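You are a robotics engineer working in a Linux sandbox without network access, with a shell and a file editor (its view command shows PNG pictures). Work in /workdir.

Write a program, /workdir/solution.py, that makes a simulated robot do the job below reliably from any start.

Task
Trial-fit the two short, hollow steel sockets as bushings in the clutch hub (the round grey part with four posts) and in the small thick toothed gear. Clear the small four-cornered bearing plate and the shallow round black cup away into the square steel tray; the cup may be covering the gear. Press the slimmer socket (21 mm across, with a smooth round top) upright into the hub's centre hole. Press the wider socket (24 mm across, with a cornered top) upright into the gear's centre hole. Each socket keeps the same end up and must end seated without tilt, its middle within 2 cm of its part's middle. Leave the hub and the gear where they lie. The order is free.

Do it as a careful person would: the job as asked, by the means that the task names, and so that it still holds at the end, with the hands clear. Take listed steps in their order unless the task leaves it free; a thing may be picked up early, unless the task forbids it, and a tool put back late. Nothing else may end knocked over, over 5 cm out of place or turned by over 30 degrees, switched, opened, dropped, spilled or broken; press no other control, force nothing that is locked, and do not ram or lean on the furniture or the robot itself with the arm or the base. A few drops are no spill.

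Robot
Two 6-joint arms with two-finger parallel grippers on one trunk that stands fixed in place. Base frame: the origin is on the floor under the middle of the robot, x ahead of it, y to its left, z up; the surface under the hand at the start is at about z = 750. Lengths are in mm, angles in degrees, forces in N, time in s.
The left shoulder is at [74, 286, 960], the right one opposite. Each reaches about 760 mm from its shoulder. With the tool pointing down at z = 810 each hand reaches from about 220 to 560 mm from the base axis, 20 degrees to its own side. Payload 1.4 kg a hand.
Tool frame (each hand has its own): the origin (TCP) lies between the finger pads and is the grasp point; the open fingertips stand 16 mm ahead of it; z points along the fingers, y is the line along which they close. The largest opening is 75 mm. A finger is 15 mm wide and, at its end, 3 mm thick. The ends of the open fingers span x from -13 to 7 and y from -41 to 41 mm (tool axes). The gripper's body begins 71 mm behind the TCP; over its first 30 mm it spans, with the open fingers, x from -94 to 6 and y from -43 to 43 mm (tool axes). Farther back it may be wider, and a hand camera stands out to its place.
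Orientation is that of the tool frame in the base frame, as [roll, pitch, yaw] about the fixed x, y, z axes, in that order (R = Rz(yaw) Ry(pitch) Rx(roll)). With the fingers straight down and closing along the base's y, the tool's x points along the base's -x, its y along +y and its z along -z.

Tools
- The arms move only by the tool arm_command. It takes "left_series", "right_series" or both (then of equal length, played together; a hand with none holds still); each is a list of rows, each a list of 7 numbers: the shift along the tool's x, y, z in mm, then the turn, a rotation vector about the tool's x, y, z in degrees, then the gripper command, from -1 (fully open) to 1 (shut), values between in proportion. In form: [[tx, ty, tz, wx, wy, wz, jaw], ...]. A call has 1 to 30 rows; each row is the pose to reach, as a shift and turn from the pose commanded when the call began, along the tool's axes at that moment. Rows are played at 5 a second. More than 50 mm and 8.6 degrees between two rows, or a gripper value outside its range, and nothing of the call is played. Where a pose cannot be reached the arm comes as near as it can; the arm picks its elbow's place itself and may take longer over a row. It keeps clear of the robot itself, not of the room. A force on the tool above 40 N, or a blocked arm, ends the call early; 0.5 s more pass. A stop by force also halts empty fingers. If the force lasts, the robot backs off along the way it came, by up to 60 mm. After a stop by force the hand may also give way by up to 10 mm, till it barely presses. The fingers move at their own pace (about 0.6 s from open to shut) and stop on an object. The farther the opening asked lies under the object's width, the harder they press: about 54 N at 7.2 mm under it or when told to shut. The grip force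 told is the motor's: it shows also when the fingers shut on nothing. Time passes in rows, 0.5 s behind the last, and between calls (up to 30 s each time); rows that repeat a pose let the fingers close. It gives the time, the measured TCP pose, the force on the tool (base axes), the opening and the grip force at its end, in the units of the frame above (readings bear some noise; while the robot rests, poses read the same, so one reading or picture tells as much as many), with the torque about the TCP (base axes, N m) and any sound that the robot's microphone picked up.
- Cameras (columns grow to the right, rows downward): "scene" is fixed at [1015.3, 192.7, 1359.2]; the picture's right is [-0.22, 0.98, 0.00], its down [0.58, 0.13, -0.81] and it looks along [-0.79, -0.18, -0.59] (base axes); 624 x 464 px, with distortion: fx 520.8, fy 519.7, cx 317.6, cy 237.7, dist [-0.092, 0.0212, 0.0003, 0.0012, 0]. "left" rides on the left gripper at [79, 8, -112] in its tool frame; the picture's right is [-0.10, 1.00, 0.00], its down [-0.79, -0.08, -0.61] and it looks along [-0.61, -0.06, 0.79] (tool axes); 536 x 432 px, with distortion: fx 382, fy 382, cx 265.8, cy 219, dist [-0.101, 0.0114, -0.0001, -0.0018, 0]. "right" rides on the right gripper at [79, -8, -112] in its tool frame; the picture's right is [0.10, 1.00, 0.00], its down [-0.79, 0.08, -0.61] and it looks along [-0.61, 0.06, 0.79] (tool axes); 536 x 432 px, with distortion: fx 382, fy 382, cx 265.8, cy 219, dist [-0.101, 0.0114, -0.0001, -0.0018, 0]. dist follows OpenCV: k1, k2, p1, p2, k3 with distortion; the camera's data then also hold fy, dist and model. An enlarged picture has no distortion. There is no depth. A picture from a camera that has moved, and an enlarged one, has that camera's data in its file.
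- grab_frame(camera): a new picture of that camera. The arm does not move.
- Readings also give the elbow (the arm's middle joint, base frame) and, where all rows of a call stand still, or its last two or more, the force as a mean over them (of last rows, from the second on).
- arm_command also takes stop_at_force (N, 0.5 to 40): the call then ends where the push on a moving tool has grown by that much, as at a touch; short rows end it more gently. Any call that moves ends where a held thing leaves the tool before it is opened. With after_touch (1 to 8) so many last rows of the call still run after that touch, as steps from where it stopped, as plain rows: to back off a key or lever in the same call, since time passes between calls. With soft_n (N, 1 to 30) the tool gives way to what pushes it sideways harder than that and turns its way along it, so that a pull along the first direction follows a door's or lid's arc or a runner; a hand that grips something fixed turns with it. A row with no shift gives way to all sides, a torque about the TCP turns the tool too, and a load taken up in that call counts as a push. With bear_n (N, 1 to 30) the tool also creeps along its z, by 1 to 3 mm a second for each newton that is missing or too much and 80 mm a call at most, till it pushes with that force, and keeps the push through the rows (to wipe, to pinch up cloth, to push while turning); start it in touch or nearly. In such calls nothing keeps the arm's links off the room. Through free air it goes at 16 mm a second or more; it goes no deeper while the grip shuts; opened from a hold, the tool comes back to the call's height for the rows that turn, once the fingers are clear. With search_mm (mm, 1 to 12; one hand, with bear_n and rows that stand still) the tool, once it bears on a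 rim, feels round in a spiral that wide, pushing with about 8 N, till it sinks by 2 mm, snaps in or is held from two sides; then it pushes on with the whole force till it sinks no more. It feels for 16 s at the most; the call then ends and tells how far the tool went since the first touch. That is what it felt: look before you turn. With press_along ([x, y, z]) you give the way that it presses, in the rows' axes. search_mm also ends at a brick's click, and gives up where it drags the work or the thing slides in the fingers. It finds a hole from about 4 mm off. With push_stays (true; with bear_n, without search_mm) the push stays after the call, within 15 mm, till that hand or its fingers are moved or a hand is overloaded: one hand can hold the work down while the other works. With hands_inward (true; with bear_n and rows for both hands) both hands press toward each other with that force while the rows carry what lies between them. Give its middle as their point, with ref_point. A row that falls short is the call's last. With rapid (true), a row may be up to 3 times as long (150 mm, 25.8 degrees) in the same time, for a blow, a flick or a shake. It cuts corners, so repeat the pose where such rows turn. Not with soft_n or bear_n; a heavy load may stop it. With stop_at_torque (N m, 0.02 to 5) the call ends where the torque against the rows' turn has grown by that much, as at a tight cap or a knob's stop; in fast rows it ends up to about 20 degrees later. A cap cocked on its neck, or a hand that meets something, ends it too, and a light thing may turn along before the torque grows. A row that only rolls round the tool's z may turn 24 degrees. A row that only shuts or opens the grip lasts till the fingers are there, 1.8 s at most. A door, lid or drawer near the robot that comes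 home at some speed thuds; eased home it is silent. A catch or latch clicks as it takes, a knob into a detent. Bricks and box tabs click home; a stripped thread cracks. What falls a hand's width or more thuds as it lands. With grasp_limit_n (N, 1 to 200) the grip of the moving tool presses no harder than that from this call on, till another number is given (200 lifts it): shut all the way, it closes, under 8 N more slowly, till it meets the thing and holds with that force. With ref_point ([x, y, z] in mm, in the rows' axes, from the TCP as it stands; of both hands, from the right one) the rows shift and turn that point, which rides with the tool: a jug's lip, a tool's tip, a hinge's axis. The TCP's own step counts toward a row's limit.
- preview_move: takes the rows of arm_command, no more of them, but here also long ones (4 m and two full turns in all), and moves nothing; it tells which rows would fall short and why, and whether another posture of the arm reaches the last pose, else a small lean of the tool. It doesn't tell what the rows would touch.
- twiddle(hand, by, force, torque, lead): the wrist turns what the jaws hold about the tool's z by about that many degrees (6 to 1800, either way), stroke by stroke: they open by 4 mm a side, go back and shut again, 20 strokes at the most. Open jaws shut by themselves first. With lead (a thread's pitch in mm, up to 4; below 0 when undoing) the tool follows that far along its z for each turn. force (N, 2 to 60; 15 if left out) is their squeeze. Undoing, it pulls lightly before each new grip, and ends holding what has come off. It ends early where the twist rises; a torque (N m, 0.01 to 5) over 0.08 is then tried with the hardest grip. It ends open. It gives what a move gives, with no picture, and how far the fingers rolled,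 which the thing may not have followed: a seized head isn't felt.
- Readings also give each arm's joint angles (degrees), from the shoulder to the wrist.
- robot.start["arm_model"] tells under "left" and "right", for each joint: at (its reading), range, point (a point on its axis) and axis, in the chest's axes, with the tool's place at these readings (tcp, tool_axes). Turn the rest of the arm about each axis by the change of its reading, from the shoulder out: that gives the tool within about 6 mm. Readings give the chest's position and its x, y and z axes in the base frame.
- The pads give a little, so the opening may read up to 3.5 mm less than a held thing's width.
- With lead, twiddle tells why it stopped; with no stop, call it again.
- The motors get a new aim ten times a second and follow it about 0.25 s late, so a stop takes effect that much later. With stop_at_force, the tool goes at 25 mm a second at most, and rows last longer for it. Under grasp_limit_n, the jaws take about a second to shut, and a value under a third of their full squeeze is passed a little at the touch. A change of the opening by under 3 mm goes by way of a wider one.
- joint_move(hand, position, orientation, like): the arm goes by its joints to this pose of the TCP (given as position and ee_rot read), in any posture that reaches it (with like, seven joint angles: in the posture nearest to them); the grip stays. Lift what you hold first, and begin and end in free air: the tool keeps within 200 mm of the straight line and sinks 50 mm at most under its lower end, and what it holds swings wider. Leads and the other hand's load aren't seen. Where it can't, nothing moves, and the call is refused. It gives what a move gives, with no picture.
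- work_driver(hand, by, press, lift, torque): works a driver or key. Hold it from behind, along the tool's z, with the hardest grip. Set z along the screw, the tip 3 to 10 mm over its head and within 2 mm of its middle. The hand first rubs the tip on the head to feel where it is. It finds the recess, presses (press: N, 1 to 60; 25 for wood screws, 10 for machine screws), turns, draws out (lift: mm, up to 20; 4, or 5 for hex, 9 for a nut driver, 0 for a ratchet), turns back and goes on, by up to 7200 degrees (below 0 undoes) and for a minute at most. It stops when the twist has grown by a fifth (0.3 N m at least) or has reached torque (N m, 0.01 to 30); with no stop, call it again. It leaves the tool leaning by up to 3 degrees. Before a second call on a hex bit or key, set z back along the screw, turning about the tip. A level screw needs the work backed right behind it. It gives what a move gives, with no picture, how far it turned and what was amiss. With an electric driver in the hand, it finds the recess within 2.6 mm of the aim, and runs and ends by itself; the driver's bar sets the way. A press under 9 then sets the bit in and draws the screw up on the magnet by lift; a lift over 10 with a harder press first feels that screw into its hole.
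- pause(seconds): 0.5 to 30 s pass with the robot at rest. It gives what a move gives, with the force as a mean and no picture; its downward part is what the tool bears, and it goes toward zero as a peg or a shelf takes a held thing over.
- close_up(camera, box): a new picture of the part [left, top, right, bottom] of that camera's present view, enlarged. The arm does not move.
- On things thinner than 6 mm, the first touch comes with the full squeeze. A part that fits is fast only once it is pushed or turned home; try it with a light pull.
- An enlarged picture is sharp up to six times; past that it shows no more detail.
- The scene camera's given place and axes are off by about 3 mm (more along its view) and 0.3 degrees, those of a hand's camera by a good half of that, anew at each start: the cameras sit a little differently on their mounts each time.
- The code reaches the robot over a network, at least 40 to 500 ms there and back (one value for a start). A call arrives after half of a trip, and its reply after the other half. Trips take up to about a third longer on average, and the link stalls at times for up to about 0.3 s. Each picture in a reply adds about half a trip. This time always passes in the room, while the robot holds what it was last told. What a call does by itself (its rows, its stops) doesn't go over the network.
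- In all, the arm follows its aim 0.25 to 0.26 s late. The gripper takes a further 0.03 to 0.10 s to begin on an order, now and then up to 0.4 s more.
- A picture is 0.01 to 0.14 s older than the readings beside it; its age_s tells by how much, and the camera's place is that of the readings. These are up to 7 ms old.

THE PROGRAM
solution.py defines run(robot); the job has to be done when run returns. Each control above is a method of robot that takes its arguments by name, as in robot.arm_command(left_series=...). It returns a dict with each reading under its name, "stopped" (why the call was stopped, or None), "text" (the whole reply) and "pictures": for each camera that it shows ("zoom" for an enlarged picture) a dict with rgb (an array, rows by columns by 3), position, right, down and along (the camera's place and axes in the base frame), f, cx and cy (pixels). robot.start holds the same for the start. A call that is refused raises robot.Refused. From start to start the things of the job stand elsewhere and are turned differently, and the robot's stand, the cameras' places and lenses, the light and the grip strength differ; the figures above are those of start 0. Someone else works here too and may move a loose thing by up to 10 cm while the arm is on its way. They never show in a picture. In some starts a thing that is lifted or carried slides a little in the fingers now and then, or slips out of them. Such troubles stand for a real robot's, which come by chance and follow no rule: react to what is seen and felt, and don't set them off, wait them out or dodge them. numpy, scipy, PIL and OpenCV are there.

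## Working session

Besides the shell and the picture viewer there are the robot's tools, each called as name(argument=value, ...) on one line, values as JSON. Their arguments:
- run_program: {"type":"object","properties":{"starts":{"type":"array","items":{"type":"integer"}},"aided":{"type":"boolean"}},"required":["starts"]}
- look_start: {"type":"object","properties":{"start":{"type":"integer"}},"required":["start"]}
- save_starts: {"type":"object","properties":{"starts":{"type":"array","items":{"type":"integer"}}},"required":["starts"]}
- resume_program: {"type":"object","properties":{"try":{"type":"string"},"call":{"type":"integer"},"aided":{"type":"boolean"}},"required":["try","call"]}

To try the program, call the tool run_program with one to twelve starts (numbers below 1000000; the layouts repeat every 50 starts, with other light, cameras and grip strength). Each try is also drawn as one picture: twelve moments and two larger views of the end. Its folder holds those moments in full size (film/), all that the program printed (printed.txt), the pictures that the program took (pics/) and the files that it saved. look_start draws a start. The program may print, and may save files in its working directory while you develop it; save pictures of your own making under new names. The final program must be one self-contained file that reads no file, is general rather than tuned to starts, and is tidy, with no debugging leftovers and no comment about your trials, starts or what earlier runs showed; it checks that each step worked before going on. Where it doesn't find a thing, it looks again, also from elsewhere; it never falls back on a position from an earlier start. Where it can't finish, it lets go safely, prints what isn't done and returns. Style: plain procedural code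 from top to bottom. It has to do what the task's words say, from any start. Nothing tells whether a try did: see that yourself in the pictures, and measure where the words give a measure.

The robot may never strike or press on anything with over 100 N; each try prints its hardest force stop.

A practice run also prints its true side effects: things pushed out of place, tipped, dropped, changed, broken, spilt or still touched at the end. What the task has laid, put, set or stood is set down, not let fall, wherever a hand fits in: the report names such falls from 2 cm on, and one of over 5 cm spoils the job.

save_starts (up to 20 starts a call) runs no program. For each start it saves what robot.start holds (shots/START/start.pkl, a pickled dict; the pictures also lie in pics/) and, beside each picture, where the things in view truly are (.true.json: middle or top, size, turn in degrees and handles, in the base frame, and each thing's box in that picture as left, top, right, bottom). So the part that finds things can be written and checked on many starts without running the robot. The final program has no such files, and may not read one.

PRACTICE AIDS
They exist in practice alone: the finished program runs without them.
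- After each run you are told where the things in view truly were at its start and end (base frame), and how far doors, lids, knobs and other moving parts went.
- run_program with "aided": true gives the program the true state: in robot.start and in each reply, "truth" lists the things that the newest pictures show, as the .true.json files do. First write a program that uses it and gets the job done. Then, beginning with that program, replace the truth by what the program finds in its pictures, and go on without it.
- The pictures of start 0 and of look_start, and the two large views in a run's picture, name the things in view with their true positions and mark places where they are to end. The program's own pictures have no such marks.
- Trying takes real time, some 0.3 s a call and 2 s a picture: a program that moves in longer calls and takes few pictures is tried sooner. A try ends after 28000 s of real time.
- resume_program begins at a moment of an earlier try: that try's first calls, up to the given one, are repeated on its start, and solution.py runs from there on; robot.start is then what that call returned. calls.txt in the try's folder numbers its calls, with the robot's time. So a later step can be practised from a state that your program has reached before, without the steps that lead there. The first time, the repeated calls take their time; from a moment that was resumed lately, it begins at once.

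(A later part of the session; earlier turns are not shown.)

```bash
cd /workdir && cat src/20_arm.py
```

```text
# ---------------------------------------------------------------- the arms' geometry

DOWN = np.diag([-1.0, 1.0, -1.0])
WRIST = np.array([-44.0, 0.0, -166.4])
SHOULDER_OUT, UPPER_ARM, FOREARM, WRIST_LINK = 20.0, 264.0, 252.3, 73.7
JOINT_LOW = np.array([-120.0, -30, 16, -65, -75, -110])
JOINT_HIGH = np.array([120.0, 110, 150, 98, 75, 110])
JOINT_SLACK = np.array([0.14, 0.6, 0.22, 0.17, 0.17, 0.2])
JOINT_STIFFNESS = np.array([24.4, 24.4, 24.4, 3.05, 3.05, 3.05])
MOST_STRAIN, MOST_BEND = 7.8, 18.0
NO_FORCE = np.zeros(3)
FULL_GAP = 75.0
TIP = 16.0


def attitude(heading, lean):
    """Tool axes with the fingers closing level, leaning outward along the heading."""
    return turn([0, 0, heading]) @ turn([0, -lean, 0]) @ DOWN


def joints_of(hand, pose):
    """Swing, shoulder, elbow (0 when stretched), wrist pitch, wrist yaw and roll for a tool pose."""
    wrist = pose["pos"] + pose["rot"] @ WRIST - BASE[hand]
    swing = bearing(wrist)
    pitch, yaw, roll = Rotation.from_matrix(turn([0, 0, -swing]) @ pose["rot"] @ DOWN).as_euler("YXZ")
    out = norm(wrist[:2]) - SHOULDER_OUT + WRIST_LINK * np.sin(pitch)
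    up = wrist[2] + WRIST_LINK * np.cos(pitch)
    elbow = np.arccos(np.clip((out ** 2 + up ** 2 - UPPER_ARM ** 2 - FOREARM ** 2) / (2 * UPPER_ARM * FOREARM), -1, 1))
    shoulder = np.arctan2(out, up) - np.arctan2(FOREARM * np.sin(elbow), UPPER_ARM + FOREARM * np.cos(elbow))
    return np.r_[swing, np.degrees([shoulder, elbow, np.pi + pitch - shoulder - elbow, yaw, roll])]


def pose_of(hand, joints):
    shoulder, forearm, link = np.radians(np.cumsum(joints[1:4]))
    wrist = sum(length * np.array([np.sin(a), 0, np.cos(a)])
                for length, a in ((UPPER_ARM, shoulder), (FOREARM, forearm), (WRIST_LINK, link)))
    swing = turn([0, 0, joints[0]])
    rot = swing @ turn([0, np.degrees(link) - 180, 0]) @ turn([joints[4], 0, 0]) @ turn([0, 0, joints[5]]) @ DOWN
    return {"pos": BASE[hand] + swing @ (wrist + [SHOULDER_OUT, 0, 0]) - rot @ WRIST, "rot": rot}


def folded(swing):
    return np.array([swing, 9.0, 74.0, 94.0, 0.0, 0.0])


def shifted(pose, shift):
    return dict(pose, pos=pose["pos"] + shift)


def placed(frame, points):
    return frame["pos"] + points @ frame["rot"].T


def compose(frame, local):
    return dict(local, pos=frame["pos"] + frame["rot"] @ local["pos"], rot=frame["rot"] @ local["rot"])


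def relative(frame, pose):
    return dict(pose, pos=(pose["pos"] - frame["pos"]) @ frame["rot"], rot=frame["rot"].T @ pose["rot"])


def finger_sections(gap, side):
    """Corners of cross-sections of one finger in the tool frame, from its tip to its root."""
    return np.array([[[x, side * (gap / 2 + y), z] for x in (back, 7) for y in (0, thick)]
                     for z, back, thick in ((TIP, -8, 3), (-14, -32, 8), (-45, -56, 19), (-68, -92, 26))], float)


def finger_edges(gap):
    edges = []
    for side in (-1, 1):
        for start, end, count in (([4.2, 0, 14.5], [-4.8, 0, 14.5], 20), ([-9.8, 0, 11.5], [-30.8, 0.1, -15.5], 25),
                                  ([6.2, 3.15, 12.5], [6.2, 7, -11.5], 25), ([6.2, 0.8, 14.8], [6.2, 2.2, 14.8], 10)):
            edges.append(line(*(np.add([start, end], [0, gap / 2, 0]) * [1, side, 1]), count))
    return np.vstack(edges)


def gripper_points(gap):
    """Points on the fingers, and points on the gripper's body, camera and wrist, in the tool frame."""
    fingers = []
    for side in (-1, 1):
        sections = finger_sections(gap, side)
        edges = np.vstack([np.linspace(a, b, 6) for a, b in zip(sections, sections[1:])])
        fingers.append(np.linspace(edges[:, :2], edges[:, 2:], 4).reshape(-1, 3))
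    body = [[x, y, z] for x in np.linspace(-94, 7, 6) for y in np.linspace(-62, 62, 7) for z in (-71, -100)]
    camera = [[86 + x, y, -121 + z] for x, z in ((-17, 0), (17, 0), (0, 17), (9, 9)) for y in (-20, 0, 20)]
    rod = [[x, y, -116] for x in (10, 30, 50) for y in (-12, 12)]
    wrist = [ring(38, z, middle=WRIST[:2])[::15, :3] for z in (-130, -165, -200)]
    return np.vstack(fingers), np.vstack([body, camera, rod, *wrist])


# ---------------------------------------------------------------- knowing where a hand is

def read_pose(job, hand):
    reading = job["reading"]
    return {"pos": np.array(reading[hand + "_position"], float),
            "rot": Rotation.from_euler("xyz", reading[hand + "_ee_rot"], degrees=True).as_matrix()}


def gap_of(job, hand):
    return job["reading"][hand + "_finger_gap"]


def corrected(job, hand, pose):
    """The true pose that goes with a pose as the motors read it."""
    return {"pos": pose["pos"] + job[hand]["shift"], "rot": pose["rot"] @ job[hand]["twist"]}


def true_pose(job, hand):
    return corrected(job, hand, read_pose(job, hand))


def joints_for(job, hand, pose):
    """The joint readings at which the tool truly has this pose."""
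    return joints_of(hand, {"pos": pose["pos"] - job[hand]["shift"], "rot": pose["rot"] @ job[hand]["twist"].T})


def enlarged(job, view, box):
    """A new picture of this part of the view, with the camera where the view has it."""
    reply = job["robot"].close_up(camera=view["camera"], box=[int(round(v)) for v in box])
    return compose(view, relative(view["as_read"], view_of(reply["pictures"]["zoom"])))


def close_up(job, view, point, radius):
    size = np.array(view["rgb"].shape[1::-1], float)
    half = np.clip(radius * view["f"][0] / norm(point - view["pos"]) / size[1], 1 / 12, 1 / 2) * size
    middle = np.clip(project(view, point), half, size - half)
    return enlarged(job, view, np.r_[middle - half, middle + half])


def grab(job, camera):
    view = view_of(job["robot"].grab_frame(camera=camera)["pictures"][camera])
    return dict(view, camera=camera, as_read={"pos": view["pos"], "rot": view["rot"]})


def hull(name):
    return np.vstack([ring(radius, z)[::3, :3] for radius, top in SOLIDS[name] for z in (0, top)])


def masked(job, hand, view, with_load=True):
    """The view with a mask over the gripper and what it holds."""
    solids = [np.array([[x, y, z] for x in (-94, 7) for y in (-70, 70) for z in (-62, -90)], float)]
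    for side in (-1, 1):
        sections = finger_sections(gap_of(job, hand) - 1, side)
        solids += [np.vstack(pair) for pair in zip(sections, sections[1:])]
    if with_load and "held" in job[hand]:
        solids.append(placed(job[hand]["held"], hull(job[hand]["held"]["kind"])))
    hidden = np.zeros(view["rgb"].shape[:2], np.uint8)
    for solid in solids:
        pixels = project(view, placed(true_pose(job, hand), solid))
        cv2.fillConvexPoly(hidden, cv2.convexHull(pixels.astype(np.int32)), 255)
    return dict(view, hidden=hidden)


def measure_mount(job, hand):
    """Find from the fingertips in its picture how the hand's camera sits on the gripper."""
    tool = read_pose(job, hand)
    zoom = close_up(job, grab(job, hand), tool["pos"], 42)
    fingers = dict(tool, kind="fingers", edges=finger_edges(gap_of(job, hand)))
    slide = [3, 3, 3, 0, 0, 0]
    fingers = max((fitted([zoom], shifted(fingers, zoom["rot"] @ [a, b, 0]), slide)
                   for a in (-2.5, 0, 2.5) for b in (-2.5, 0, 2.5)), key=lambda f: f["score"])
    fingers = fitted([zoom], fitted([zoom], fingers, slide), slide)
    if fingers["score"] > job[hand].get("mount", {"score": -1})["score"]:
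        job[hand]["mount"] = relative(zoom, dict(tool, score=fingers["score"],
                                                 pos=(fingers if fingers["score"] > 0.6 else tool)["pos"]))


def look(job, hand, searches=(24, 3)):
    """A picture from the hand's camera; where the bench's grain is recognised, it corrects the hand's pose."""
    arm = job[hand]
    camera_on_tool = relative(arm["mount"], dict(grab(job, hand), pos=np.zeros(3), rot=np.eye(3)))
    guess = compose(true_pose(job, hand), camera_on_tool)
    view = located(guess, job["chart"], searches) or located(guess, job["chart"], (80, 8, 3))
    if view:
        tool, read = compose(view, arm["mount"]), read_pose(job, hand)
        arm["shift"], arm["twist"] = tool["pos"] - read["pos"], read["rot"].T @ tool["rot"]
    return masked(job, hand, dict(view or guess, sure=bool(view)))


# ---------------------------------------------------------------- moving

def play(job, hand, rows):
    """Send rows of six numbers with the hand's present grip."""
    jaw = float(np.clip(1 - 2 * job[hand]["gap"] / FULL_GAP, -1, 1))
    job["reading"] = job["robot"].arm_command(**{hand + "_series": [[float(v) for v in row] + [jaw] for row in rows]})
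    if job["reading"]["stopped"]:
        job[hand].update(lead=np.zeros(6), strain=np.zeros(6), force=NO_FORCE)
        raise RuntimeError(f"the {hand} arm was stopped: {job['reading']['stopped']}")


def set_gap(job, hand, gap):
    job[hand]["gap"] = gap
    play(job, hand, np.zeros((3, 6)))


def strain(job, hand, joints, force):
    """How far each joint's command has to lie beyond the joint for the held part's foot to give this force.

    The soft arm counts as blocked when its command runs too far ahead, which caps the force."""
    if not force.any():
        return np.zeros(6)
    point = job[hand]["held"]["pos"] if "held" in job[hand] else TIP * UP
    true = joints_of(hand, corrected(job, hand, pose_of(hand, joints)))
    places = np.array([placed(pose_of(hand, true + change), point) for change in np.vstack([np.eye(6), -np.eye(6)])])
    beyond = (places[:6] - places[6:]) / 2 @ force / JOINT_STIFFNESS
    return beyond / max(1, abs(beyond).max() / MOST_STRAIN, abs(beyond[1:4].sum()) / MOST_BEND)


def follow(job, hand, path, push=None, ramp=None):
    """Go through joint positions. Each joint's command leads by what its friction holds back.

    In a move that is meant to touch, the force grows to push within the first ramp rows."""
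    arm = job[hand]
    shares = (np.arange(1, len(path) + 1) / (ramp or len(path))).clip(0, 1)
    forces = arm["force"] + np.outer(shares, (NO_FORCE if push is None else push) - arm["force"])
    for done in range(0, len(path), 30):
        begin = last = joints_of(hand, read_pose(job, hand))
        lead = arm["lead"]
        start = pose_of(hand, last + lead + arm["strain"])
        rows = []
        for joints, force in zip(path[done:done + 30], forces[done:]):
            lead = np.clip(lead + 5 * (joints - last), -JOINT_SLACK, JOINT_SLACK)
            beyond = strain(job, hand, joints, force)
            step = relative(start, pose_of(hand, joints + lead + beyond))
            rows.append(np.r_[step["pos"], turn_vector(step["rot"])])
            last = joints
        play(job, hand, rows)
        end = joints_of(hand, read_pose(job, hand))
        arm.update(lead=last + lead - end, strain=beyond, force=force)
        if push is None:
            dragged = (end - begin) * np.sign(lead) > 0.2
            arm["lead"] = np.where(dragged, 0.9 * np.sign(lead) * JOINT_SLACK, arm["lead"].clip(-JOINT_SLACK, JOINT_SLACK))


def straight(job, hand, goal, step=8.0, push=None, then=()):
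    """Move the tool along a straight line to a true pose, easing in, and then through further poses."""
    start = true_pose(job, hand)
    change = np.r_[goal["pos"] - start["pos"], turn_vector(goal["rot"] @ start["rot"].T)]
    loading = strain(job, hand, joints_for(job, hand, goal), NO_FORCE if push is None else push) - job[hand]["strain"]
    count = int(max(norm(change[:3]) / step, norm(change[3:]) / 4) + norm(loading) / 2)
    speeds = np.r_[np.ones(count + 1), 0.62, 0.45, 0.3, 0.12]
    poses = [nudged(start, change * share) for share in speeds.cumsum() / speeds.sum()]
    follow(job, hand, [joints_for(job, hand, pose) for pose in [*poses, *then]], push, len(poses))


def joint_path(hand, stations):
    """Joint positions through the stations, spaced to suit one row each."""
    path = []
    for a, b in zip(stations, stations[1:]):
        poses = [pose_of(hand, joints) for joints in np.linspace(a, b, 9)]
        steps = [relative(p, q) for p, q in zip(poses, poses[1:])]
        count = int(8 * max(max(norm(s["pos"]) / 24, norm(turn_vector(s["rot"])) / 5) for s in steps)) + 2
        path += list(np.linspace(a, b, count)[1:])
    return path


def arrived(job, hand, goal, within):
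    miss = relative(goal, true_pose(job, hand))
    return norm((goal["rot"] @ miss["pos"]) * [1, 1, 0.7]) < within and norm(turn_vector(miss["rot"])) < 1.5 * within


def settle(job, hand, goal, within):
    """Bring the tool to a true pose, checking by the hand's camera. Gives the last view."""
    for _ in range(5):
        for _ in range(3):
            straight(job, hand, goal)
            if arrived(job, hand, goal, within):
                break
        view = look(job, hand, (8,))
        if arrived(job, hand, goal, within):
            break
    return view


def swing_to(job, hand, swing):
    """Fold the arm, high above everything, and swing it round."""
    joints = joints_of(hand, read_pose(job, hand))
    if abs(joints - folded(swing)).max() > 4:
        follow(job, hand, joint_path(hand, [joints, folded(joints[0]), folded(swing)]))


def reach_out(job, hand, pose):
    follow(job, hand, joint_path(hand, [joints_of(hand, read_pose(job, hand)), joints_for(job, hand, pose)]))


def park(job, hand):
    """Lift the empty hand straight up, then swing it out of the way."""
    for _ in range(5):
        pose = true_pose(job, hand)
        if pose["pos"][2] < TABLE + 75:
            straight(job, hand, shifted(pose, (TABLE + 90 - pose["pos"][2]) * UP))
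    job[hand]["gap"] = FULL_GAP
    swing_to(job, hand, 75 * np.sign(BASE[hand][1]))
```

```bash
cd /workdir && cat src/30_survey.py src/40_plan.py
```

```text
# ---------------------------------------------------------------- finding the parts

HOST = {"wide": "gear", "slim": "hub"}
MOUTH = {"wide": 14.9, "slim": 18.3}
SEAT_DEPTH = 14.2
TRAY_FLOOR = 4.0
SOLIDS = {"hub": [(56, 6), (39, 21), (29, 32)], "gear": [(29, 15)], "cup": [(28, 15)], "plate": [(34, 5), (16, 12)],
          "slim": [(11, 28)], "wide": [(12, 28)], "stool": [(112, 167)]}
WORK_LOW, WORK_HIGH = np.array([120, -620]), np.array([820, 560])


def score(part):
    return part["score"]


def best_fit(view, guesses):
    fits = [dict(fitted([view], guess), sight=guess["pos"] - view["pos"]) for guess in guesses]
    return max(fits, key=score, default={"score": 0})


def at_level(part, z):
    """The part moved along the line of sight on which it was found, till its foot is at height z."""
    return shifted(part, part["sight"] * (z - part["pos"][2]) / part["sight"][2])


def in_tray(job, name):
    parts = job["parts"]
    return name in parts and "tray" in parts and abs(relative(parts["tray"], parts[name])["pos"][:2]).max() < 70


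def mosaic(job, view, across):
    size = np.array(view["rgb"].shape[1::-1])
    tile = size / (across - 0.5)
    corners = np.linspace(0, size - tile, across)
    return stitched([enlarged(job, view, [x, y, x + tile[0], y + tile[1]]) for x in corners[:, 0] for y in corners[:, 1]])


def find(view, name, foot, expected, apart=None):
    """The best fit of a part in the view: where it is expected, else anywhere. apart is a place that is taken."""
    areas = [(expected[name]["pos"] - 15, expected[name]["pos"] + 15, 1)] if name in expected else []
    best = {"score": 0}
    for low, high, count in areas + [(WORK_LOW, WORK_HIGH, 6)]:
        if score(best) < 0.8:
            guesses = [guess for guess in candidates(view, name, low, high, count, foot)
                       if apart is None or norm((guess["pos"] - apart)[:2]) > 25]
            best = max(best, best_fit(view, guesses), key=score)
    log('  search', name, best.get('pos'), round(score(best), 2))
    return best


def search(job, view, large, expected):
    """Add to the known parts those that this view shows."""
    parts = job["parts"]
    for name in ["tray", "hub", "cup", "gear", "plate"] + ["stool"] * (view["camera"] == "scene"):
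        if name not in parts:
            apart = parts["cup"]["pos"] if name == "gear" and "cup" in parts else None
            part = find(large, name, TABLE + 8 * (name == "cup"), expected, apart)
            if score(part) > 0.68:
                parts[name] = part
    for name in ("cup", "plate"):
        if name in parts:
            covering = name == "cup" and "gear" not in parts
            parts[name] = at_level(parts[name], TABLE + (TRAY_FLOOR if in_tray(job, name) else MOUTH["wide"] * covering))
    search_sockets(job, view, large, expected)


def chart_of(view, parts):
    """The bench's grain as the scene camera sees it, without the things that stand on it."""
    chart = grain(view, MAP_CORNER, MAP_SHAPE)
    for name, part in parts.items():
        if name == "tray":
            points = np.array([[x, y, z] for x in (-85, 85) for y in (-85, 85) for z in (0, 40)])
        else:
            points = hull(name)
        cells = (on_level(view, project(view, placed(part, points)), TABLE)[:, :2] - MAP_CORNER) / MAP_CELL
        cv2.fillConvexPoly(chart, cv2.convexHull(cells[:, ::-1].astype(np.int32)), 0)
    return chart


def missing(job):
    hidden = ["gear"] * ("cup" in job["parts"] and not in_tray(job, "cup"))
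    return [name for name in ("tray", "hub", "gear", "cup", "plate", *SOCKETS) if name not in [*job["parts"], *hidden]]


def survey(job):
    """Find all parts anew: with the scene camera, and what that does not show, with the hands' cameras."""
    expected, job["parts"] = job["parts"], {}
    job["scene"] = grab(job, "scene")
    large = mosaic(job, job["scene"], 4)
    search(job, job["scene"], large, expected)
    job["chart"] = chart_of(large, job["parts"])
    for hand, swing in (("left", -25), ("right", 25), ("left", 10), ("right", -15), ("left", -50), ("right", 50)):
        if missing(job):
            swing_to(job, hand, swing)
            view = look(job, hand)
            search(job, view, mosaic(job, view, 3), expected)
            park(job, hand)


def sighted(job, hand, view, name, levels=()):
    """Find a part again from close by, at its known height or one of the other levels."""
    part, kind = job["parts"][name], "posts" if name == "hub" else name
    radius, top = SOLIDS[name][0][0], SOLIDS[name][-1][1]
    zoom = masked(job, hand, close_up(job, view, part["pos"] + top / 2 * UP, min(radius + 16, 48)))
    guesses = [dict(guess, kind=kind) for guess in [part] + [at_level(part, z) for z in levels]]
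    for place in [guess["pos"] for guess in guesses]:
        guesses += candidates(zoom, kind, place - 10, place + 10, 3, place[2])
    found = best_fit(zoom, guesses)
    log('  sighted', name, found['pos'], found['pos'] - part['pos'], round(score(found), 2), 'yaw', round(bearing(found['rot'][:, 0]), 1))
    if score(found) < 0.5:
        raise RuntimeError(f"the {name} is not where it was")
    job["parts"][name] = found
    return found


def sight_load(job, hand, view):
    """Find how far the held socket has slid along its axis between the fingers."""
    held = job[hand]["held"]
    socket = compose(true_pose(job, hand), held)
    zoom = close_up(job, view, placed(socket, SOCKET_HEIGHT / 2 * UP), 26)
    zoom = relative(socket, masked(job, hand, zoom, with_load=False))
    found = max((fitted([zoom], dict(held, pos=z * UP, rot=np.eye(3)), [0.05, 0.05, 3, 0, 0, 3]) for z in range(-8, 5)), key=score)
    log('  load', found['pos'], turn_vector(found['rot']), round(score(found), 2))
    if score(found) < 0.6:
        raise RuntimeError("the socket sits askew in the fingers")
    job[hand]["held"] = dict(held, pos=placed(held, found["pos"]))


# ---------------------------------------------------------------- choosing hands and grips

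GRIP_LEVEL = {"cup": 5.5, "plate": 5.5, "slim": 18.0, "wide": 18.0}
GRIP_WIDTH = {"cup": 55.0, "plate": 30.0, "slim": 17.0, "wide": 20.0}
OPENING = {"cup": 75.0, "plate": 46.0, "slim": 40.0, "wide": 42.0}
HOOK_TILT, SCAN = 6.0, 26.0


def clearance(job, points, without=()):
    """The least distance between these points and the known things on the bench."""
    least = np.inf
    for name, part in job["parts"].items():
        if name not in without:
            local = (points - part["pos"]) @ part["rot"]
            if name == "tray":
                solids = [(abs(abs(local[:, :2]).max(1) - 82) - 4, 40)]
            else:
                solids = [(norm(local[:, :2]) - radius, top) for radius, top in SOLIDS[name]]
            least = min(least, *(np.maximum(beside, local[:, 2] - top).min() for beside, top in solids))
    return least


def shortfall(value, least, enough):
    return np.inf if value < least else (max(enough - value, 0) / (enough - least)) ** 2


def awkwardness(job, hand, pose, shape, touching):
    """A cost for how near a pose comes to the joints' ends, the bench and other things."""
    joints = joints_for(job, hand, pose)
    cost = 2 * shortfall(np.minimum(joints - JOINT_LOW, JOINT_HIGH - joints).min(), 4, 28)
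    if cost < np.inf:
        fingers, body = (placed(pose, points) for points in shape)
        cost += shortfall(clearance(job, fingers, touching), 2, 12)
        cost += shortfall(min(clearance(job, body), body[:, 2].min() - TABLE), 6, 25)
    return cost


def grip_pose(name, foot, heading, lean):
    """The tool's pose when it holds a part that stands at foot."""
    rot = attitude(heading, lean)
    corner = foot + turn([0, 0, heading]) @ [-7.5 * np.cos(np.radians(2 * lean)), 0, GRIP_LEVEL[name]]
    return {"pos": corner - rot @ [7, 0, TIP], "rot": rot}


def squared_up(part, heading):
    """The nearest heading at which the fingers meet a socket's flats."""
    return heading + wrap(bearing(part["rot"][:, 0]) - heading, 60) * (part["kind"] in SOCKETS)


def tray_spots(job, name):
    """Places on the tray's floor with their costs: clear of what lies there, and leaving room for the next thing."""
    tray, radius = job["parts"]["tray"], SOLIDS[name][0][0]
    spots = []
    for local in [np.array([x, y, TRAY_FLOOR]) for x in (-36, 0, 36) for y in (-36, 0, 36) if x or y]:
        spot = placed(tray, local)
        room = clearance(job, spot[None] - 50 * UP, [name]) - radius
        spots.append((shortfall(room, 6, 14) * 0.3 + 0.3 * (0 in local), spot))
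    return [entry for entry in spots if entry[0] < np.inf]


def first(entry):
    return entry[0]


def best_delivery(job, hand, name, lean):
    """Cost, place and heading for leaving a part that is held with this lean."""
    shape = gripper_points(GRIP_WIDTH[name] + 10)
    if name in SOCKETS:
        spots = [(0, job["parts"][HOST[name]]["pos"] + MOUTH[name] * UP)]
        twists = (0, -SCAN, SCAN)
    else:
        spots, twists = tray_spots(job, name), (0,)
    options = [(np.inf, None, None)]
    for cost, spot in spots:
        for aside in (0, -15, 15, -30, 30):
            heading = bearing(spot - BASE[hand]) + aside
            worst = max(awkwardness(job, hand, grip_pose(name, spot, heading + twist, lean), shape,
                                    [name, HOST.get(name)]) for twist in twists)
            options.append((cost + worst + (aside / 60) ** 2, spot, heading))
    return min(options, key=first)


def best_plan(job, name, hands=HANDS):
    """The hand, lean and heading that suit both picking a part up and leaving it, or None."""
    part, shape = job["parts"][name], gripper_points(OPENING[name])
    plans = [(np.inf, None)]
    for hand in hands:
        ahead = bearing(part["pos"] - BASE[hand])
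        headings = {round(squared_up(part, ahead + aside), 1) for aside in range(-60, 61, 12)}
        for lean in range(0, 49, 3):
            cost, heading = min((awkwardness(job, hand, grip_pose(name, part["pos"], heading, lean), shape, [name, "gear"])
                                 + ((heading - ahead) / 90) ** 2, heading) for heading in headings)
            cost += ((lean - 13) / 30) ** 2
            if cost < min(plans, key=first)[0]:
                plans.append((cost + best_delivery(job, hand, name, lean)[0], (hand, heading, lean)))
    log('  plan', name, min(plans, key=first))
    return min(plans, key=first)[1]
```

```bash
cd /workdir && cat src/50_handle.py src/60_press.py src/70_run.py
```

```text
# ---------------------------------------------------------------- picking up, carrying and setting down

def hover(job, hand, pose):
    """Bring an empty hand over a pose from high above, and find out where it truly is."""
    swing_to(job, hand, joints_for(job, hand, pose)[0])
    look(job, hand)
    reach_out(job, hand, shifted(pose, 70 * UP))
    return look(job, hand)


def approach(job, name):
    """Bring a hand's open fingers just above a part. Gives the hand, heading and lean, or None if none reaches."""
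    hands = list(HANDS)
    while plan := best_plan(job, name, hands):
        hand = plan[0]
        hover(job, hand, grip_pose(name, job["parts"][name]["pos"], *plan[1:]))
        if plan := best_plan(job, name, [hand]):
            job[hand]["gap"] = OPENING[name]
            view = settle(job, hand, shifted(grip_pose(name, job["parts"][name]["pos"], *plan[1:]), 30 * UP), 2.5)
            sighted(job, hand, view, name, [TABLE, TABLE + MOUTH["wide"]] if name == "cup" else [])
            return plan
        hands.remove(hand)
        park(job, hand)
    return None


def pick_up(job, name, hand, heading, lean):
    part = job["parts"][name]
    pose = grip_pose(name, part["pos"], squared_up(part, heading), lean)
    view = settle(job, hand, pose, 1.5)
    if not arrived(job, hand, pose, 2.3):
        raise RuntimeError(f"the fingers did not get round the {name}")
    if norm(sighted(job, hand, view, name)["pos"] - part["pos"]) > 4:
        raise RuntimeError(f"the {name} has moved")
    set_gap(job, hand, 0)
    if abs(gap_of(job, hand) - GRIP_WIDTH[name]) > 3.5:
        set_gap(job, hand, OPENING[name])
        raise RuntimeError(f"the fingers have missed the {name}")
    look(job, hand, (8,))
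    job[hand]["origin"] = true_pose(job, hand)
    held = relative(job[hand]["origin"], job["parts"].pop(name))
    job[hand]["held"] = dict(held, pos=held["pos"] * [1, 0, 1])


def holding_pose(job, hand, foot, heading, lean):
    """The tool's pose at which the held part stands upright at foot."""
    held, rot = job[hand]["held"], attitude(heading, lean)
    rot = turn(np.degrees(np.cross(rot @ held["rot"][:, 2], UP))) @ rot
    return {"pos": foot - rot @ held["pos"], "rot": rot}


def carry(job, hand, goal):
    """Take the held part to above the goal, no higher than the things on the way call for. Gives the last view."""
    held, start = job[hand]["held"], true_pose(job, hand)
    start, goal = (shifted(pose, (TABLE - compose(pose, held)["pos"][2]) * UP) for pose in (start, goal))
    change = np.r_[goal["pos"] - start["pos"], turn_vector(goal["rot"] @ start["rot"].T)]
    points = np.vstack([*gripper_points(gap_of(job, hand)), placed(held, ring(SOLIDS[held["kind"]][0][0] + 4, 0)[::4, :3])])
    swept = np.vstack([placed(nudged(start, change * share), points) for share in np.linspace(0, 1, 30)])
    height = next((h for h in range(19, 250, 3) if clearance(job, swept + h * UP) > 8), 250)
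    settle(job, hand, shifted(start, height * UP), 3)
    legs = int(norm(change[:3]) / 110) + 1
    for leg in range(1, legs + 1):
        straight(job, hand, shifted(nudged(start, change * leg / legs), height * UP), 12)
        view = look(job, hand)
    return view


def release(job, hand, widening):
    """Stop pushing, open the fingers and note where the part has been left."""
    straight(job, hand, true_pose(job, hand), push=NO_FORCE)
    part = compose(true_pose(job, hand), job[hand].pop("held"))
    job["parts"][part["kind"]] = part
    set_gap(job, hand, gap_of(job, hand) + widening)


def set_down(job, hand, pose):
    settle(job, hand, shifted(pose, 7 * UP), 2)
    straight(job, hand, shifted(pose, -UP), 2, push=-3 * UP)
    release(job, hand, 11)


def check_tray(job, view):
    place = job["parts"]["tray"]["pos"]
    views = [view, close_up(job, job["scene"], place, 230)]
    found = [tray for view in views for tray in candidates(view, "tray", place - 120, place + 120, 1)]
    log('  check_tray', [(t['pos'] - place, round(t['match'], 2)) for t in found])
    if not any(norm(tray["pos"] - place) < 9 for tray in found):
        raise RuntimeError("the tray is not where it was")


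def drag_pose(hand, foot, lean, roll):
    """The tool's pose with the edge of its shut fingers on the plate's boss; on its side the hand reaches farthest."""
    heading = bearing(foot - BASE[hand])
    rot = attitude(heading, lean) @ turn([0, 0, roll])
    return {"pos": foot + turn([0, 0, heading]) @ [-6, 0, 12] - rot @ [0, -3 * np.sign(roll), TIP], "rot": rot}


def draw_plate_nearer(job):
    """Slide a plate that lies too far out for a grip towards the arm that serves the tray."""
    foot, shape = job["parts"]["plate"]["pos"], gripper_points(0)
    home = min(BASE.values(), key=lambda base: norm(base - job["parts"]["tray"]["pos"]))
    room = min(clearance(job, foot[None] - 50 * UP, ["plate"]) - 0.5, 40)
    shifts = [turn([0, 0, angle]) @ [length, 0, 0] for angle in range(0, 360, 10) for length in (30, 50, 70)]
    shift = min((s for s in shifts if clearance(job, np.linspace(foot, foot + s, 12) - 50 * UP, ["plate"]) > room),
                key=lambda s: norm(foot + s - home), default=np.zeros(3))
    cost, hand, lean, roll = min(
        (max(awkwardness(job, hand, drag_pose(hand, place, lean, roll), shape, ["plate"]) for place in (foot, foot + shift))
         + (lean / 60) ** 2, hand, lean, roll) for hand in HANDS for lean in range(15, 58, 3) for roll in (-90, 90))
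    log('  drag', cost, hand, lean, roll, shift)
    if cost == np.inf:
        raise RuntimeError("the plate is out of reach")
    hover(job, hand, drag_pose(hand, foot, lean, roll))
    job[hand]["gap"] = 0
    view = settle(job, hand, shifted(drag_pose(hand, foot, lean, roll), 15 * UP), 2)
    foot = sighted(job, hand, view, "plate")["pos"]
    settle(job, hand, shifted(drag_pose(hand, foot, lean, roll), 3 * UP), 1.5)
    for share in np.linspace(0, 1, 5):
        straight(job, hand, drag_pose(hand, foot + share * shift, lean, roll), 3, push=-5 * UP + 3 * unit(share * shift))
        look(job, hand)
    straight(job, hand, shifted(true_pose(job, hand), 5 * UP), push=NO_FORCE)
    job["parts"]["plate"] = shifted(job["parts"]["plate"], shift)


def clear_away(job, name):
    plan = approach(job, name)
    if not plan and name == "plate":
        return draw_plate_nearer(job)
    if not plan:
        raise RuntimeError(f"no hand reaches both the {name} and the tray")
    hand, _, lean = plan
    pick_up(job, name, *plan)
    _, spot, heading = best_delivery(job, hand, name, lean)
    if spot is None:
        raise RuntimeError("the tray is out of reach")
    pose = holding_pose(job, hand, spot, heading, lean)
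    check_tray(job, carry(job, hand, pose))
    set_down(job, hand, pose)


# ---------------------------------------------------------------- pressing a socket in

ENTRY_FORCE = {"wide": 14.0, "slim": 17.0}
SEAT_FORCE = {"wide": 17.0, "slim": 23.0}
TWIST_STEP = 7.5
SPLINE_FROM_POST = 12.6


def mouth_of(job, name):
    return job["parts"][HOST[name]]["pos"] + MOUTH[name] * UP


def foot_of(job, hand):
    return placed(true_pose(job, hand), job[hand]["held"]["pos"])


def tilted_pose(job, hand, foot, heading, lean, tilt):
    """The tool's pose with the held socket at foot, tilted so that its left edge is low."""
    rot = turn(turn([0, 0, heading]) @ [-tilt, 0, 0]) @ holding_pose(job, hand, foot, heading, lean)["rot"]
    return {"pos": foot - rot @ job[hand]["held"]["pos"], "rot": rot}


def rock(job, hand, heading, lean, tilt, force, swings):
    """Bear on the socket where it is, twisting it to and fro. Gives its foot's place from the hole's mouth."""
    foot, frame = foot_of(job, hand), turn([0, 0, heading])
    poses = [tilted_pose(job, hand, foot, heading + twist, lean, tilt) for twist in [0] + [3, 4, 0, -3, -4, 0] * swings]
    straight(job, hand, poses[0], push=frame @ force, then=poses[1:])
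    look(job, hand, (8,))
    off = (foot_of(job, hand) - mouth_of(job, job[hand]["held"]["kind"])) @ frame
    log('  ROCK hd %.0f t%.0f' % (heading, tilt), off, 'tilt %.1f' % np.degrees(np.arccos(compose(true_pose(job, hand), job[hand]['held'])['rot'][2, 2])), 'Fz', job['reading'][hand + '_ft_force'][2], rel(job[hand]['held']['kind']))
    return off


def land(job, hand, name, heading, lean, side):
    """Set the tilted socket down just beside the middle of its hole, so that its low edge dips into it."""
    mouth = mouth_of(job, name)
    pose = tilted_pose(job, hand, mouth + turn([0, 0, heading]) @ [0, -2.5 * side, 0], heading, lean, side * HOOK_TILT)
    settle(job, hand, shifted(pose, 5 * UP), 1.5)
    for below in (2, 4, 6):
        straight(job, hand, shifted(pose, -below * UP), 2, push=NO_FORCE)
        if foot_of(job, hand)[2] < mouth[2] + 0.5:
            break
    log('  LAND', below, (foot_of(job, hand) - mouth) @ turn([0, 0, heading]))


def twist_in(job, hand, name, headings, lean, side):
    """Press the low edge against the hole's wall and turn on through the headings till the socket sinks."""
    heights, off = [], np.zeros(3)
    for heading in headings:
        force = ENTRY_FORCE[name] * np.array([np.clip(-0.03 * off[0], -0.07, 0.07), 0.1 * side, -1])
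        off = rock(job, hand, heading, lean, side * HOOK_TILT, force, 1 if heights else 2)
        if off[2] > 0.5:
            job[hand]["held"]["pos"] = placed(job[hand]["held"], -off[2] * UP)
        heights.append(min(off[2], 0))
        if off[2] < -3 or off[2] < max(heights[-3:]) - 1.8:
            return heading, True
        if norm(off[:2]) > 6:
            break
    return heading, False


def push_home(job, hand, name, heading, lean):
    """Stand the socket upright and press it down till it sinks no more. Gives its depth."""
    depths = [(mouth_of(job, name) - foot_of(job, hand))[2]]
    while len(depths) < 3 or len(depths) < 12 and depths[-1] > depths[-2] + 0.7:
        depths.append(-rock(job, hand, heading, lean, 0, SEAT_FORCE[name] * np.array([0.05, 0, -1]), 2)[2])
    return depths[-1]


def press_in(job, name):
    plan = approach(job, name)
    if not plan:
        raise RuntimeError(f"no hand reaches both the {name} socket and the {HOST[name]}")
    hand, _, lean = plan
    pick_up(job, name, *plan)
    _, spot, middle = best_delivery(job, hand, name, lean)
    if spot is None:
        raise RuntimeError(f"the {HOST[name]} is out of reach")
    view = carry(job, hand, holding_pose(job, hand, spot, middle, lean))
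    for way, side in ((1, 1), (-1, -1), (1, -1), (-1, 1)):
        sight_load(job, hand, view)
        host = sighted(job, hand, view, HOST[name])
        in_step = wrap(bearing(host["rot"][:, 0]) + SPLINE_FROM_POST - middle, TWIST_STEP)
        headings = middle + in_step + way * TWIST_STEP * np.arange(-3, 4)
        land(job, hand, name, headings[0], lean, side)
        heading, sunk = twist_in(job, hand, name, headings, lean, side)
        if sunk and push_home(job, hand, name, heading, lean) > 3:
            return release(job, hand, 6)
        straight(job, hand, true_pose(job, hand), push=NO_FORCE)
        view = settle(job, hand, shifted(true_pose(job, hand), 10 * UP), 3)
    raise RuntimeError(f"the {name} socket did not go in")


# ---------------------------------------------------------------- the job

ORDER = ("cup", "plate", "wide", "slim")


def is_done(job, name):
    parts = job["parts"]
    if name in SOCKETS:
        return (name in parts and HOST[name] in parts
                and norm(parts[name]["pos"] - mouth_of(job, name) + SEAT_DEPTH * UP) < 3)
    return in_tray(job, name)


def let_go(job, hand):
    """Put back what the hand still holds, and take the hand out of the way."""
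    for _ in range(3):
        try:
            name = job[hand].get("held", {}).get("kind")
            if name in SOCKETS and norm(foot_of(job, hand) - mouth_of(job, name) + 14 * UP) < 12:
                release(job, hand, 6)
            elif name and gap_of(job, hand) > 5:
                straight(job, hand, true_pose(job, hand), push=NO_FORCE)
                carry(job, hand, job[hand]["origin"])
                set_down(job, hand, job[hand]["origin"])
            job[hand].pop("held", None)
            park(job, hand)
            return
        except (RuntimeError, job["robot"].Refused) as trouble:
            print("While letting go:", trouble)


def run(robot):
    job = {"robot": robot, "reading": robot.start, "parts": {}}
    for hand in HANDS:
        job[hand] = {"shift": np.zeros(3), "twist": np.eye(3), "lead": np.zeros(6), "strain": np.zeros(6),
                     "force": NO_FORCE, "gap": FULL_GAP}
        measure_mount(job, hand)
        let_go(job, hand)
    tries = dict.fromkeys(ORDER, 0)
    while True:
        survey(job)
        undone = [name for name in ORDER if not is_done(job, name)]
        ready = [name for name in undone if tries[name] < MOST_TRIES and {name, HOST.get(name, "tray")} <= set(job["parts"])]
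        if not ready:
            break
        name = ready[0]
        tries[name] += 1
        log('STEP', name)
        try:
            (press_in if name in SOCKETS else clear_away)(job, name)
        except (RuntimeError, robot.Refused) as trouble:
            log('TROUBLE', trouble)
            print("Starting over:", trouble)
        for hand in HANDS:
            let_go(job, hand)
    print("Not done: " + ", ".join(undone) if undone else "All done.")
```

```bash
cd /workdir && cat dev/hook.py dev/aided.py dev/base.py dev/util.py dev/ed.py dev/plan_test.py build.sh show.sh dev/exp9.py; ls runs | tail -50; df -h /workdir | tail -1
```

```text
# ======== development hooks
import pickle,time,sys
np.set_printoptions(precision=1,suppress=True,linewidth=200)
LOG=open('log.txt','w')
def log(*a): print(*a,file=LOG,flush=True)
NAMES={'clutch lifter plate':'plate','steel soaking tray':'tray','socket21':'slim','socket24':'wide','clutch hub':'hub','oil spinner cup':'cup','primary drive gear':'gear','low round stool':'stool'}
TR={}; CF=open('calls.pkl','wb')
def rel(n):
    if n not in TR or HOST[n] not in TR: return ''
    return 'true %s H%d yaw %d tilt %d'%(np.subtract(TR[n]['centre'],TR[HOST[n]]['centre']).astype(int),TR[HOST[n]]['yaw'],wrap(TR[n]['yaw']-TR[HOST[n]]['yaw'],45),TR[n]['tilt'])
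def note_truth(r):
    for t in r.get('truth') or []:
        n=t['name']
        if n=='socket': n+=str(int(t['size'][0]))
        if n in NAMES:
            n=NAMES[n]; k=lambda t:(t['centre'],t['yaw'],t['tilt'])
            if n not in TR or k(TR[n])!=k(t): log('      TRUE',n,*k(t),t['foot_top_z'])
            TR[n]=t
class Spy:
    def __init__(s,robot): s.r=robot; s.start=robot.start; s.Refused=robot.Refused; s.n=0; s.pic=0; note_truth(s.start)
    def __getattr__(s,name):
        def f(**kw):
            r=getattr(s.r,name)(**kw); s.n+=1
            if r.get('pictures'): s.pic+=1
            if name=='arm_command':
                h='left' if 'left_series' in kw else 'right'; o={k:v for k,v in kw.items() if 'series' not in k}
                ex={k:v for k,v in r.items() if not k.startswith(('left_','right_','chest')) and 'joints allow' not in k and k not in('text','truth','pictures','clock') and v is not None}
                log('    #%d t%.0f'%(s.n,r['clock']),h[0],len(kw[h+'_series']),r[h+'_position'],'F',r[h+'_ft_force'],'gap',r[h+'_finger_gap'],r[h+'_gripper_force'],o or '','EXTRA' if ex else '',ex or '')
            if name=='arm_command': pickle.dump((s.n,kw,{k:v for k,v in r.items() if k not in('text','truth','pictures')}),CF); CF.flush()
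            note_truth(r); r.pop('truth',None)
            return r
        return f
VF=open('views.pkl','wb')
def keep(job,v,tag):
    pickle.dump(dict({k:v[k] for k in('pos','rot','f','c','dist')},pic=job['robot'].pic,tag=tag,truth=dict(TR),sure=v.get('sure'),
        gaps={h:gap_of(job,h) for h in HANDS},held={h:job[h].get('held') for h in HANDS if h in job},
        tools={h:true_pose(job,h) for h in HANDS if h in job},parts={k:dict(p) for k,p in job['parts'].items() if p}),VF); VF.flush()
_look=look
def look(job,hand,*a):
    v=_look(job,hand,*a); p=true_pose(job,hand); keep(job,v,'look '+hand)
    log('    look pic',job['robot'].pic,hand[0],v.get('agreeing'),'tool',p['pos'],Rotation.from_matrix(p['rot']@DOWN).as_euler('ZYX',degrees=True),'shift',job[hand]['shift'],turn_vector(job[hand]['twist']))
    return v
_enlarged=enlarged
def enlarged(job,view,box):
    f=sys._getframe(1); names=[]
    while f and len(names)<4: names.append(f.f_code.co_name); f=f.f_back
    v=_enlarged(job,view,box); keep(job,v,'zoom '+view['camera']+' '+' '.join(names))
    if 'mosaic' not in names: log('    zoom pic',job['robot'].pic,view['camera'])
    return v
_run=run
def run(robot):
    t=time.time(); robot=Spy(robot)
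    try: _run(robot)
    except Exception as e:
        import traceback; log(traceback.format_exc()); print("CRASH",repr(e))
    finally: print('real %.0f s, cpu %.0f, calls %d, pics %d'%(time.time()-t,time.process_time(),robot.n,robot.pic))
MOST_TRIES=3
def search_sockets(job,view,large,expected):
    P=job['parts']; N=[n for n in('hub','tray','gear','cup','plate') if n in P and n in TR]
    A=np.array([TR[n]['centre'][:2] for n in N]); B=np.array([P[n]['pos'][:2] for n in N])
    M=cv2.estimateAffinePartial2D(A,B,method=cv2.RANSAC,ransacReprojThreshold=4)[0]
    for n in SOCKETS:
        if n in TR and n not in P and TR[n]['tilt']<10:
            p=np.r_[M@np.r_[TR[n]['centre'][:2],1],TR[n]['foot_top_z'][0]]
            z=close_up(job,view,p+14*UP,25); P[n]=best_fit(z,[dict(kind=n,pos=p+[a,b,0],rot=turn([0,0,TR[n]['yaw']])) for a in(-2,0,2) for b in(-2,0,2)]+candidates(z,n,p-9,p+9,3,p[2])); log('  search',n,P[n]['pos'],round(P[n]['score'],2))
import os,sys
os.chdir('/workdir'); sys.path.insert(0,'/workdir')
import glob as _g
for _f in sorted(_g.glob('src/*.py'))+['dev/util.py']: exec(compile(open(_f).read(),_f,'exec'))
import pickle,json,time,sys,glob,os
from mont import mont
np.set_printoptions(precision=2,suppress=True,linewidth=200)
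NAMES={'clutch lifter plate':'plate','steel soaking tray':'tray','socket21':'slim','socket24':'wide','clutch hub':'hub','oil spinner cup':'cup','primary drive gear':'gear','low round stool':'stool'}
def truth(tr):
    T={}
    for t in tr:
        n=t['name']
        if n=='socket': n+=str(int(t['size'][0]))
        if n in NAMES: T[NAMES[n]]=t
    return T
def loadpic(f):
    f=f.replace('.png',''); p=json.load(open(f+'.json')); p['rgb']=cv2.imread(f+'.png')[...,::-1]; return view_of(p)
def draw(view,part,size=400,text='',pts=True):
    P,_=outline(view,part); px=project(view,P); c=(px.max(0)+px.min(0))/2; h=(px.max(0)-px.min(0)).max()*0.7+5
    s=size/2/h; M=np.array([[s,0,size/2-c[0]*s],[0,s,size/2-c[1]*s]])
    im=cv2.warpAffine(view['rgb'],M,(size,size),flags=cv2.INTER_CUBIC)
    im=np.ascontiguousarray((255*(im.clip(0,255)/255)**0.7).astype(np.uint8)[...,::-1])
    if pts:
        for p in (px-c)*s+size/2: cv2.circle(im,tuple(np.round(p*8).astype(int)),6,(0,255,0),-1,cv2.LINE_AA,3)
    cv2.putText(im,text,(3,14),0,0.45,(0,255,255),1)
    return im
def loadrun(run):
    run=f'/workdir/runs/{run}'; fs=[f for f in sorted(glob.glob(run+'/pics/*.png'),key=lambda f:int(os.path.basename(f).split('_')[0])) if not os.path.basename(f).startswith('000')]
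    f=open(run+'/views.pkl','rb'); V={}
    while 1:
        try: v=pickle.load(f)
        except EOFError: break
        v['file']=fs[v['pic']-1]; V[v['pic']]=v
    return V,fs
def full(v): return dict(v,rgb=cv2.imread(v['file'])[...,::-1].astype(np.float32))
def loadcalls(run):
    f=open(f'/workdir/runs/{run}'+'/calls.pkl','rb'); C=[]
    while 1:
        try: C.append(pickle.load(f))
        except EOFError: return C
def calibrate(kind,fn,p0,scenes,free=[3,3,0,0,0,5],rounds=3,step=0.1):
    """scenes: list of (views, part). coordinate search on mean edge strength."""
    p=np.array(p0,float)
    def val(p):
        t=0
        for views,part in scenes:
            for v in views:
                _,_,_,ac,pw,_=edge_profiles(v,dict(part,edges=fn(p)),np.zeros(1)); t+=(ac/(pw+0.05**2)).mean()
        return t/sum(len(v) for v,_ in scenes)
    for r in range(rounds):
        scenes[:]=[(v,fitted(v,dict(q,edges=fn(p)),free)) for v,q in scenes]
        for i in range(len(p)):
            c=[p+np.eye(len(p))[i]*d*step for d in range(-8,9)]; p=max(c,key=val)
        print(p,round(val(p),3),np.array([q['score'] for _,q in scenes]))
    return p
def log(*a): pass
def sub(f,a,b):
    f='/workdir/'+f; s=open(f).read(); assert s.count(a)==1,(f,a,s.count(a)); open(f,'w').write(s.replace(a,b))
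def between(f,a,b,new):
    f='/workdir/'+f; s=open(f).read(); i=s.index(a); j=s.index(b,i) if b else len(s); open(f,'w').write(s[:i]+new+s[j:])
exec(open('/workdir/dev/base.py').read())
def layout(s):
    T={}
    for c in ['scene','left','right']: T.update(truth(json.load(open(f'shots/{s}/pics/000_{c}.true.json'))['things']))
    job={'parts':{n:dict(kind=n,pos=np.r_[t['centre'][:2],t['foot_top_z'][0]],rot=turn([0,0,t['yaw']+45*(n=='plate')])) for n,t in T.items()}}
    for h in HANDS: job[h]={'shift':np.zeros(3),'twist':np.eye(3)}
    return job
if __name__=='__main__':
  for s in range(40):
    job=layout(s); out='%2d'%s; t=time.time()
    for n in('cup','plate','wide','slim'):
        p=best_plan(job,n)
        if p:
            h,hd,l=p; q=joints_of(h,grip_pose(n,job['parts'][n]['pos'],hd,l)); c2,spot,h2=best_delivery(job,h,n,l); q2=joints_of(h,grip_pose(n,spot,h2,l))
            out+=' | %s %s l%2d a%3d e%3d/%3d c%.1f'%(n,h[0],l,hd-bearing(job['parts'][n]['pos']-BASE[h]),q[2],q2[2],c2); job['parts'][n]['pos']=spot-14*UP*(n in SOCKETS)
        else: out+=' | %s NONE L%.0f R%.0f          '%(n,*[norm((job['parts'][n]['pos']-BASE[h])[:2]) for h in HANDS])
    print(out,'%.0fs'%(time.time()-t))
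#!/bin/bash
cd /workdir; cat src/*.py dev/hook.py "$@" > solution.py; python -m py_compile solution.py && python -m pyflakes solution.py 2>/dev/null | head
#!/bin/bash
# show.sh run step [pattern]
awk '/^STEP/{p=($2=="'$2'")} p' /workdir/runs/$1/log.txt | grep -E "${3:-^(TROUBLE|  LAND|  ROCK|  load)}" | cut -c1-140 | sed 's/  */ /g; s/\[ /[/g; s/ ROCK hd//; s/ true//; s/tilt /t/g'
MOST_TRIES=2
ORDER=('slim',)
def missing(job): return [n for n in('slim','hub') if n not in job['parts']]
005_start1
005_start5
006_start0
007_start0
008_start0
009_start0
010_start0
011_start0
012_start0
013_start0
014_start0
015_start0
016_start0
017_start0
018_start0
019_start0
020_start0
021_start2
021_start8
022_start1
022_start12
022_start14
022_start4
023_start1
023_start12
023_start2
023_start4
024_start1
024_start12
024_start2
024_start4
025_start1
026_start0
026_start1
026_start12
026_start14
026_start23
026_start4
026_start5
026_start8
027_start0
027_start10
027_start13
027_start14
027_start21
027_start27
027_start28
027_start3
027_start31
027_start8
/dev/vda        252G  4.0G   78G   5% /
```

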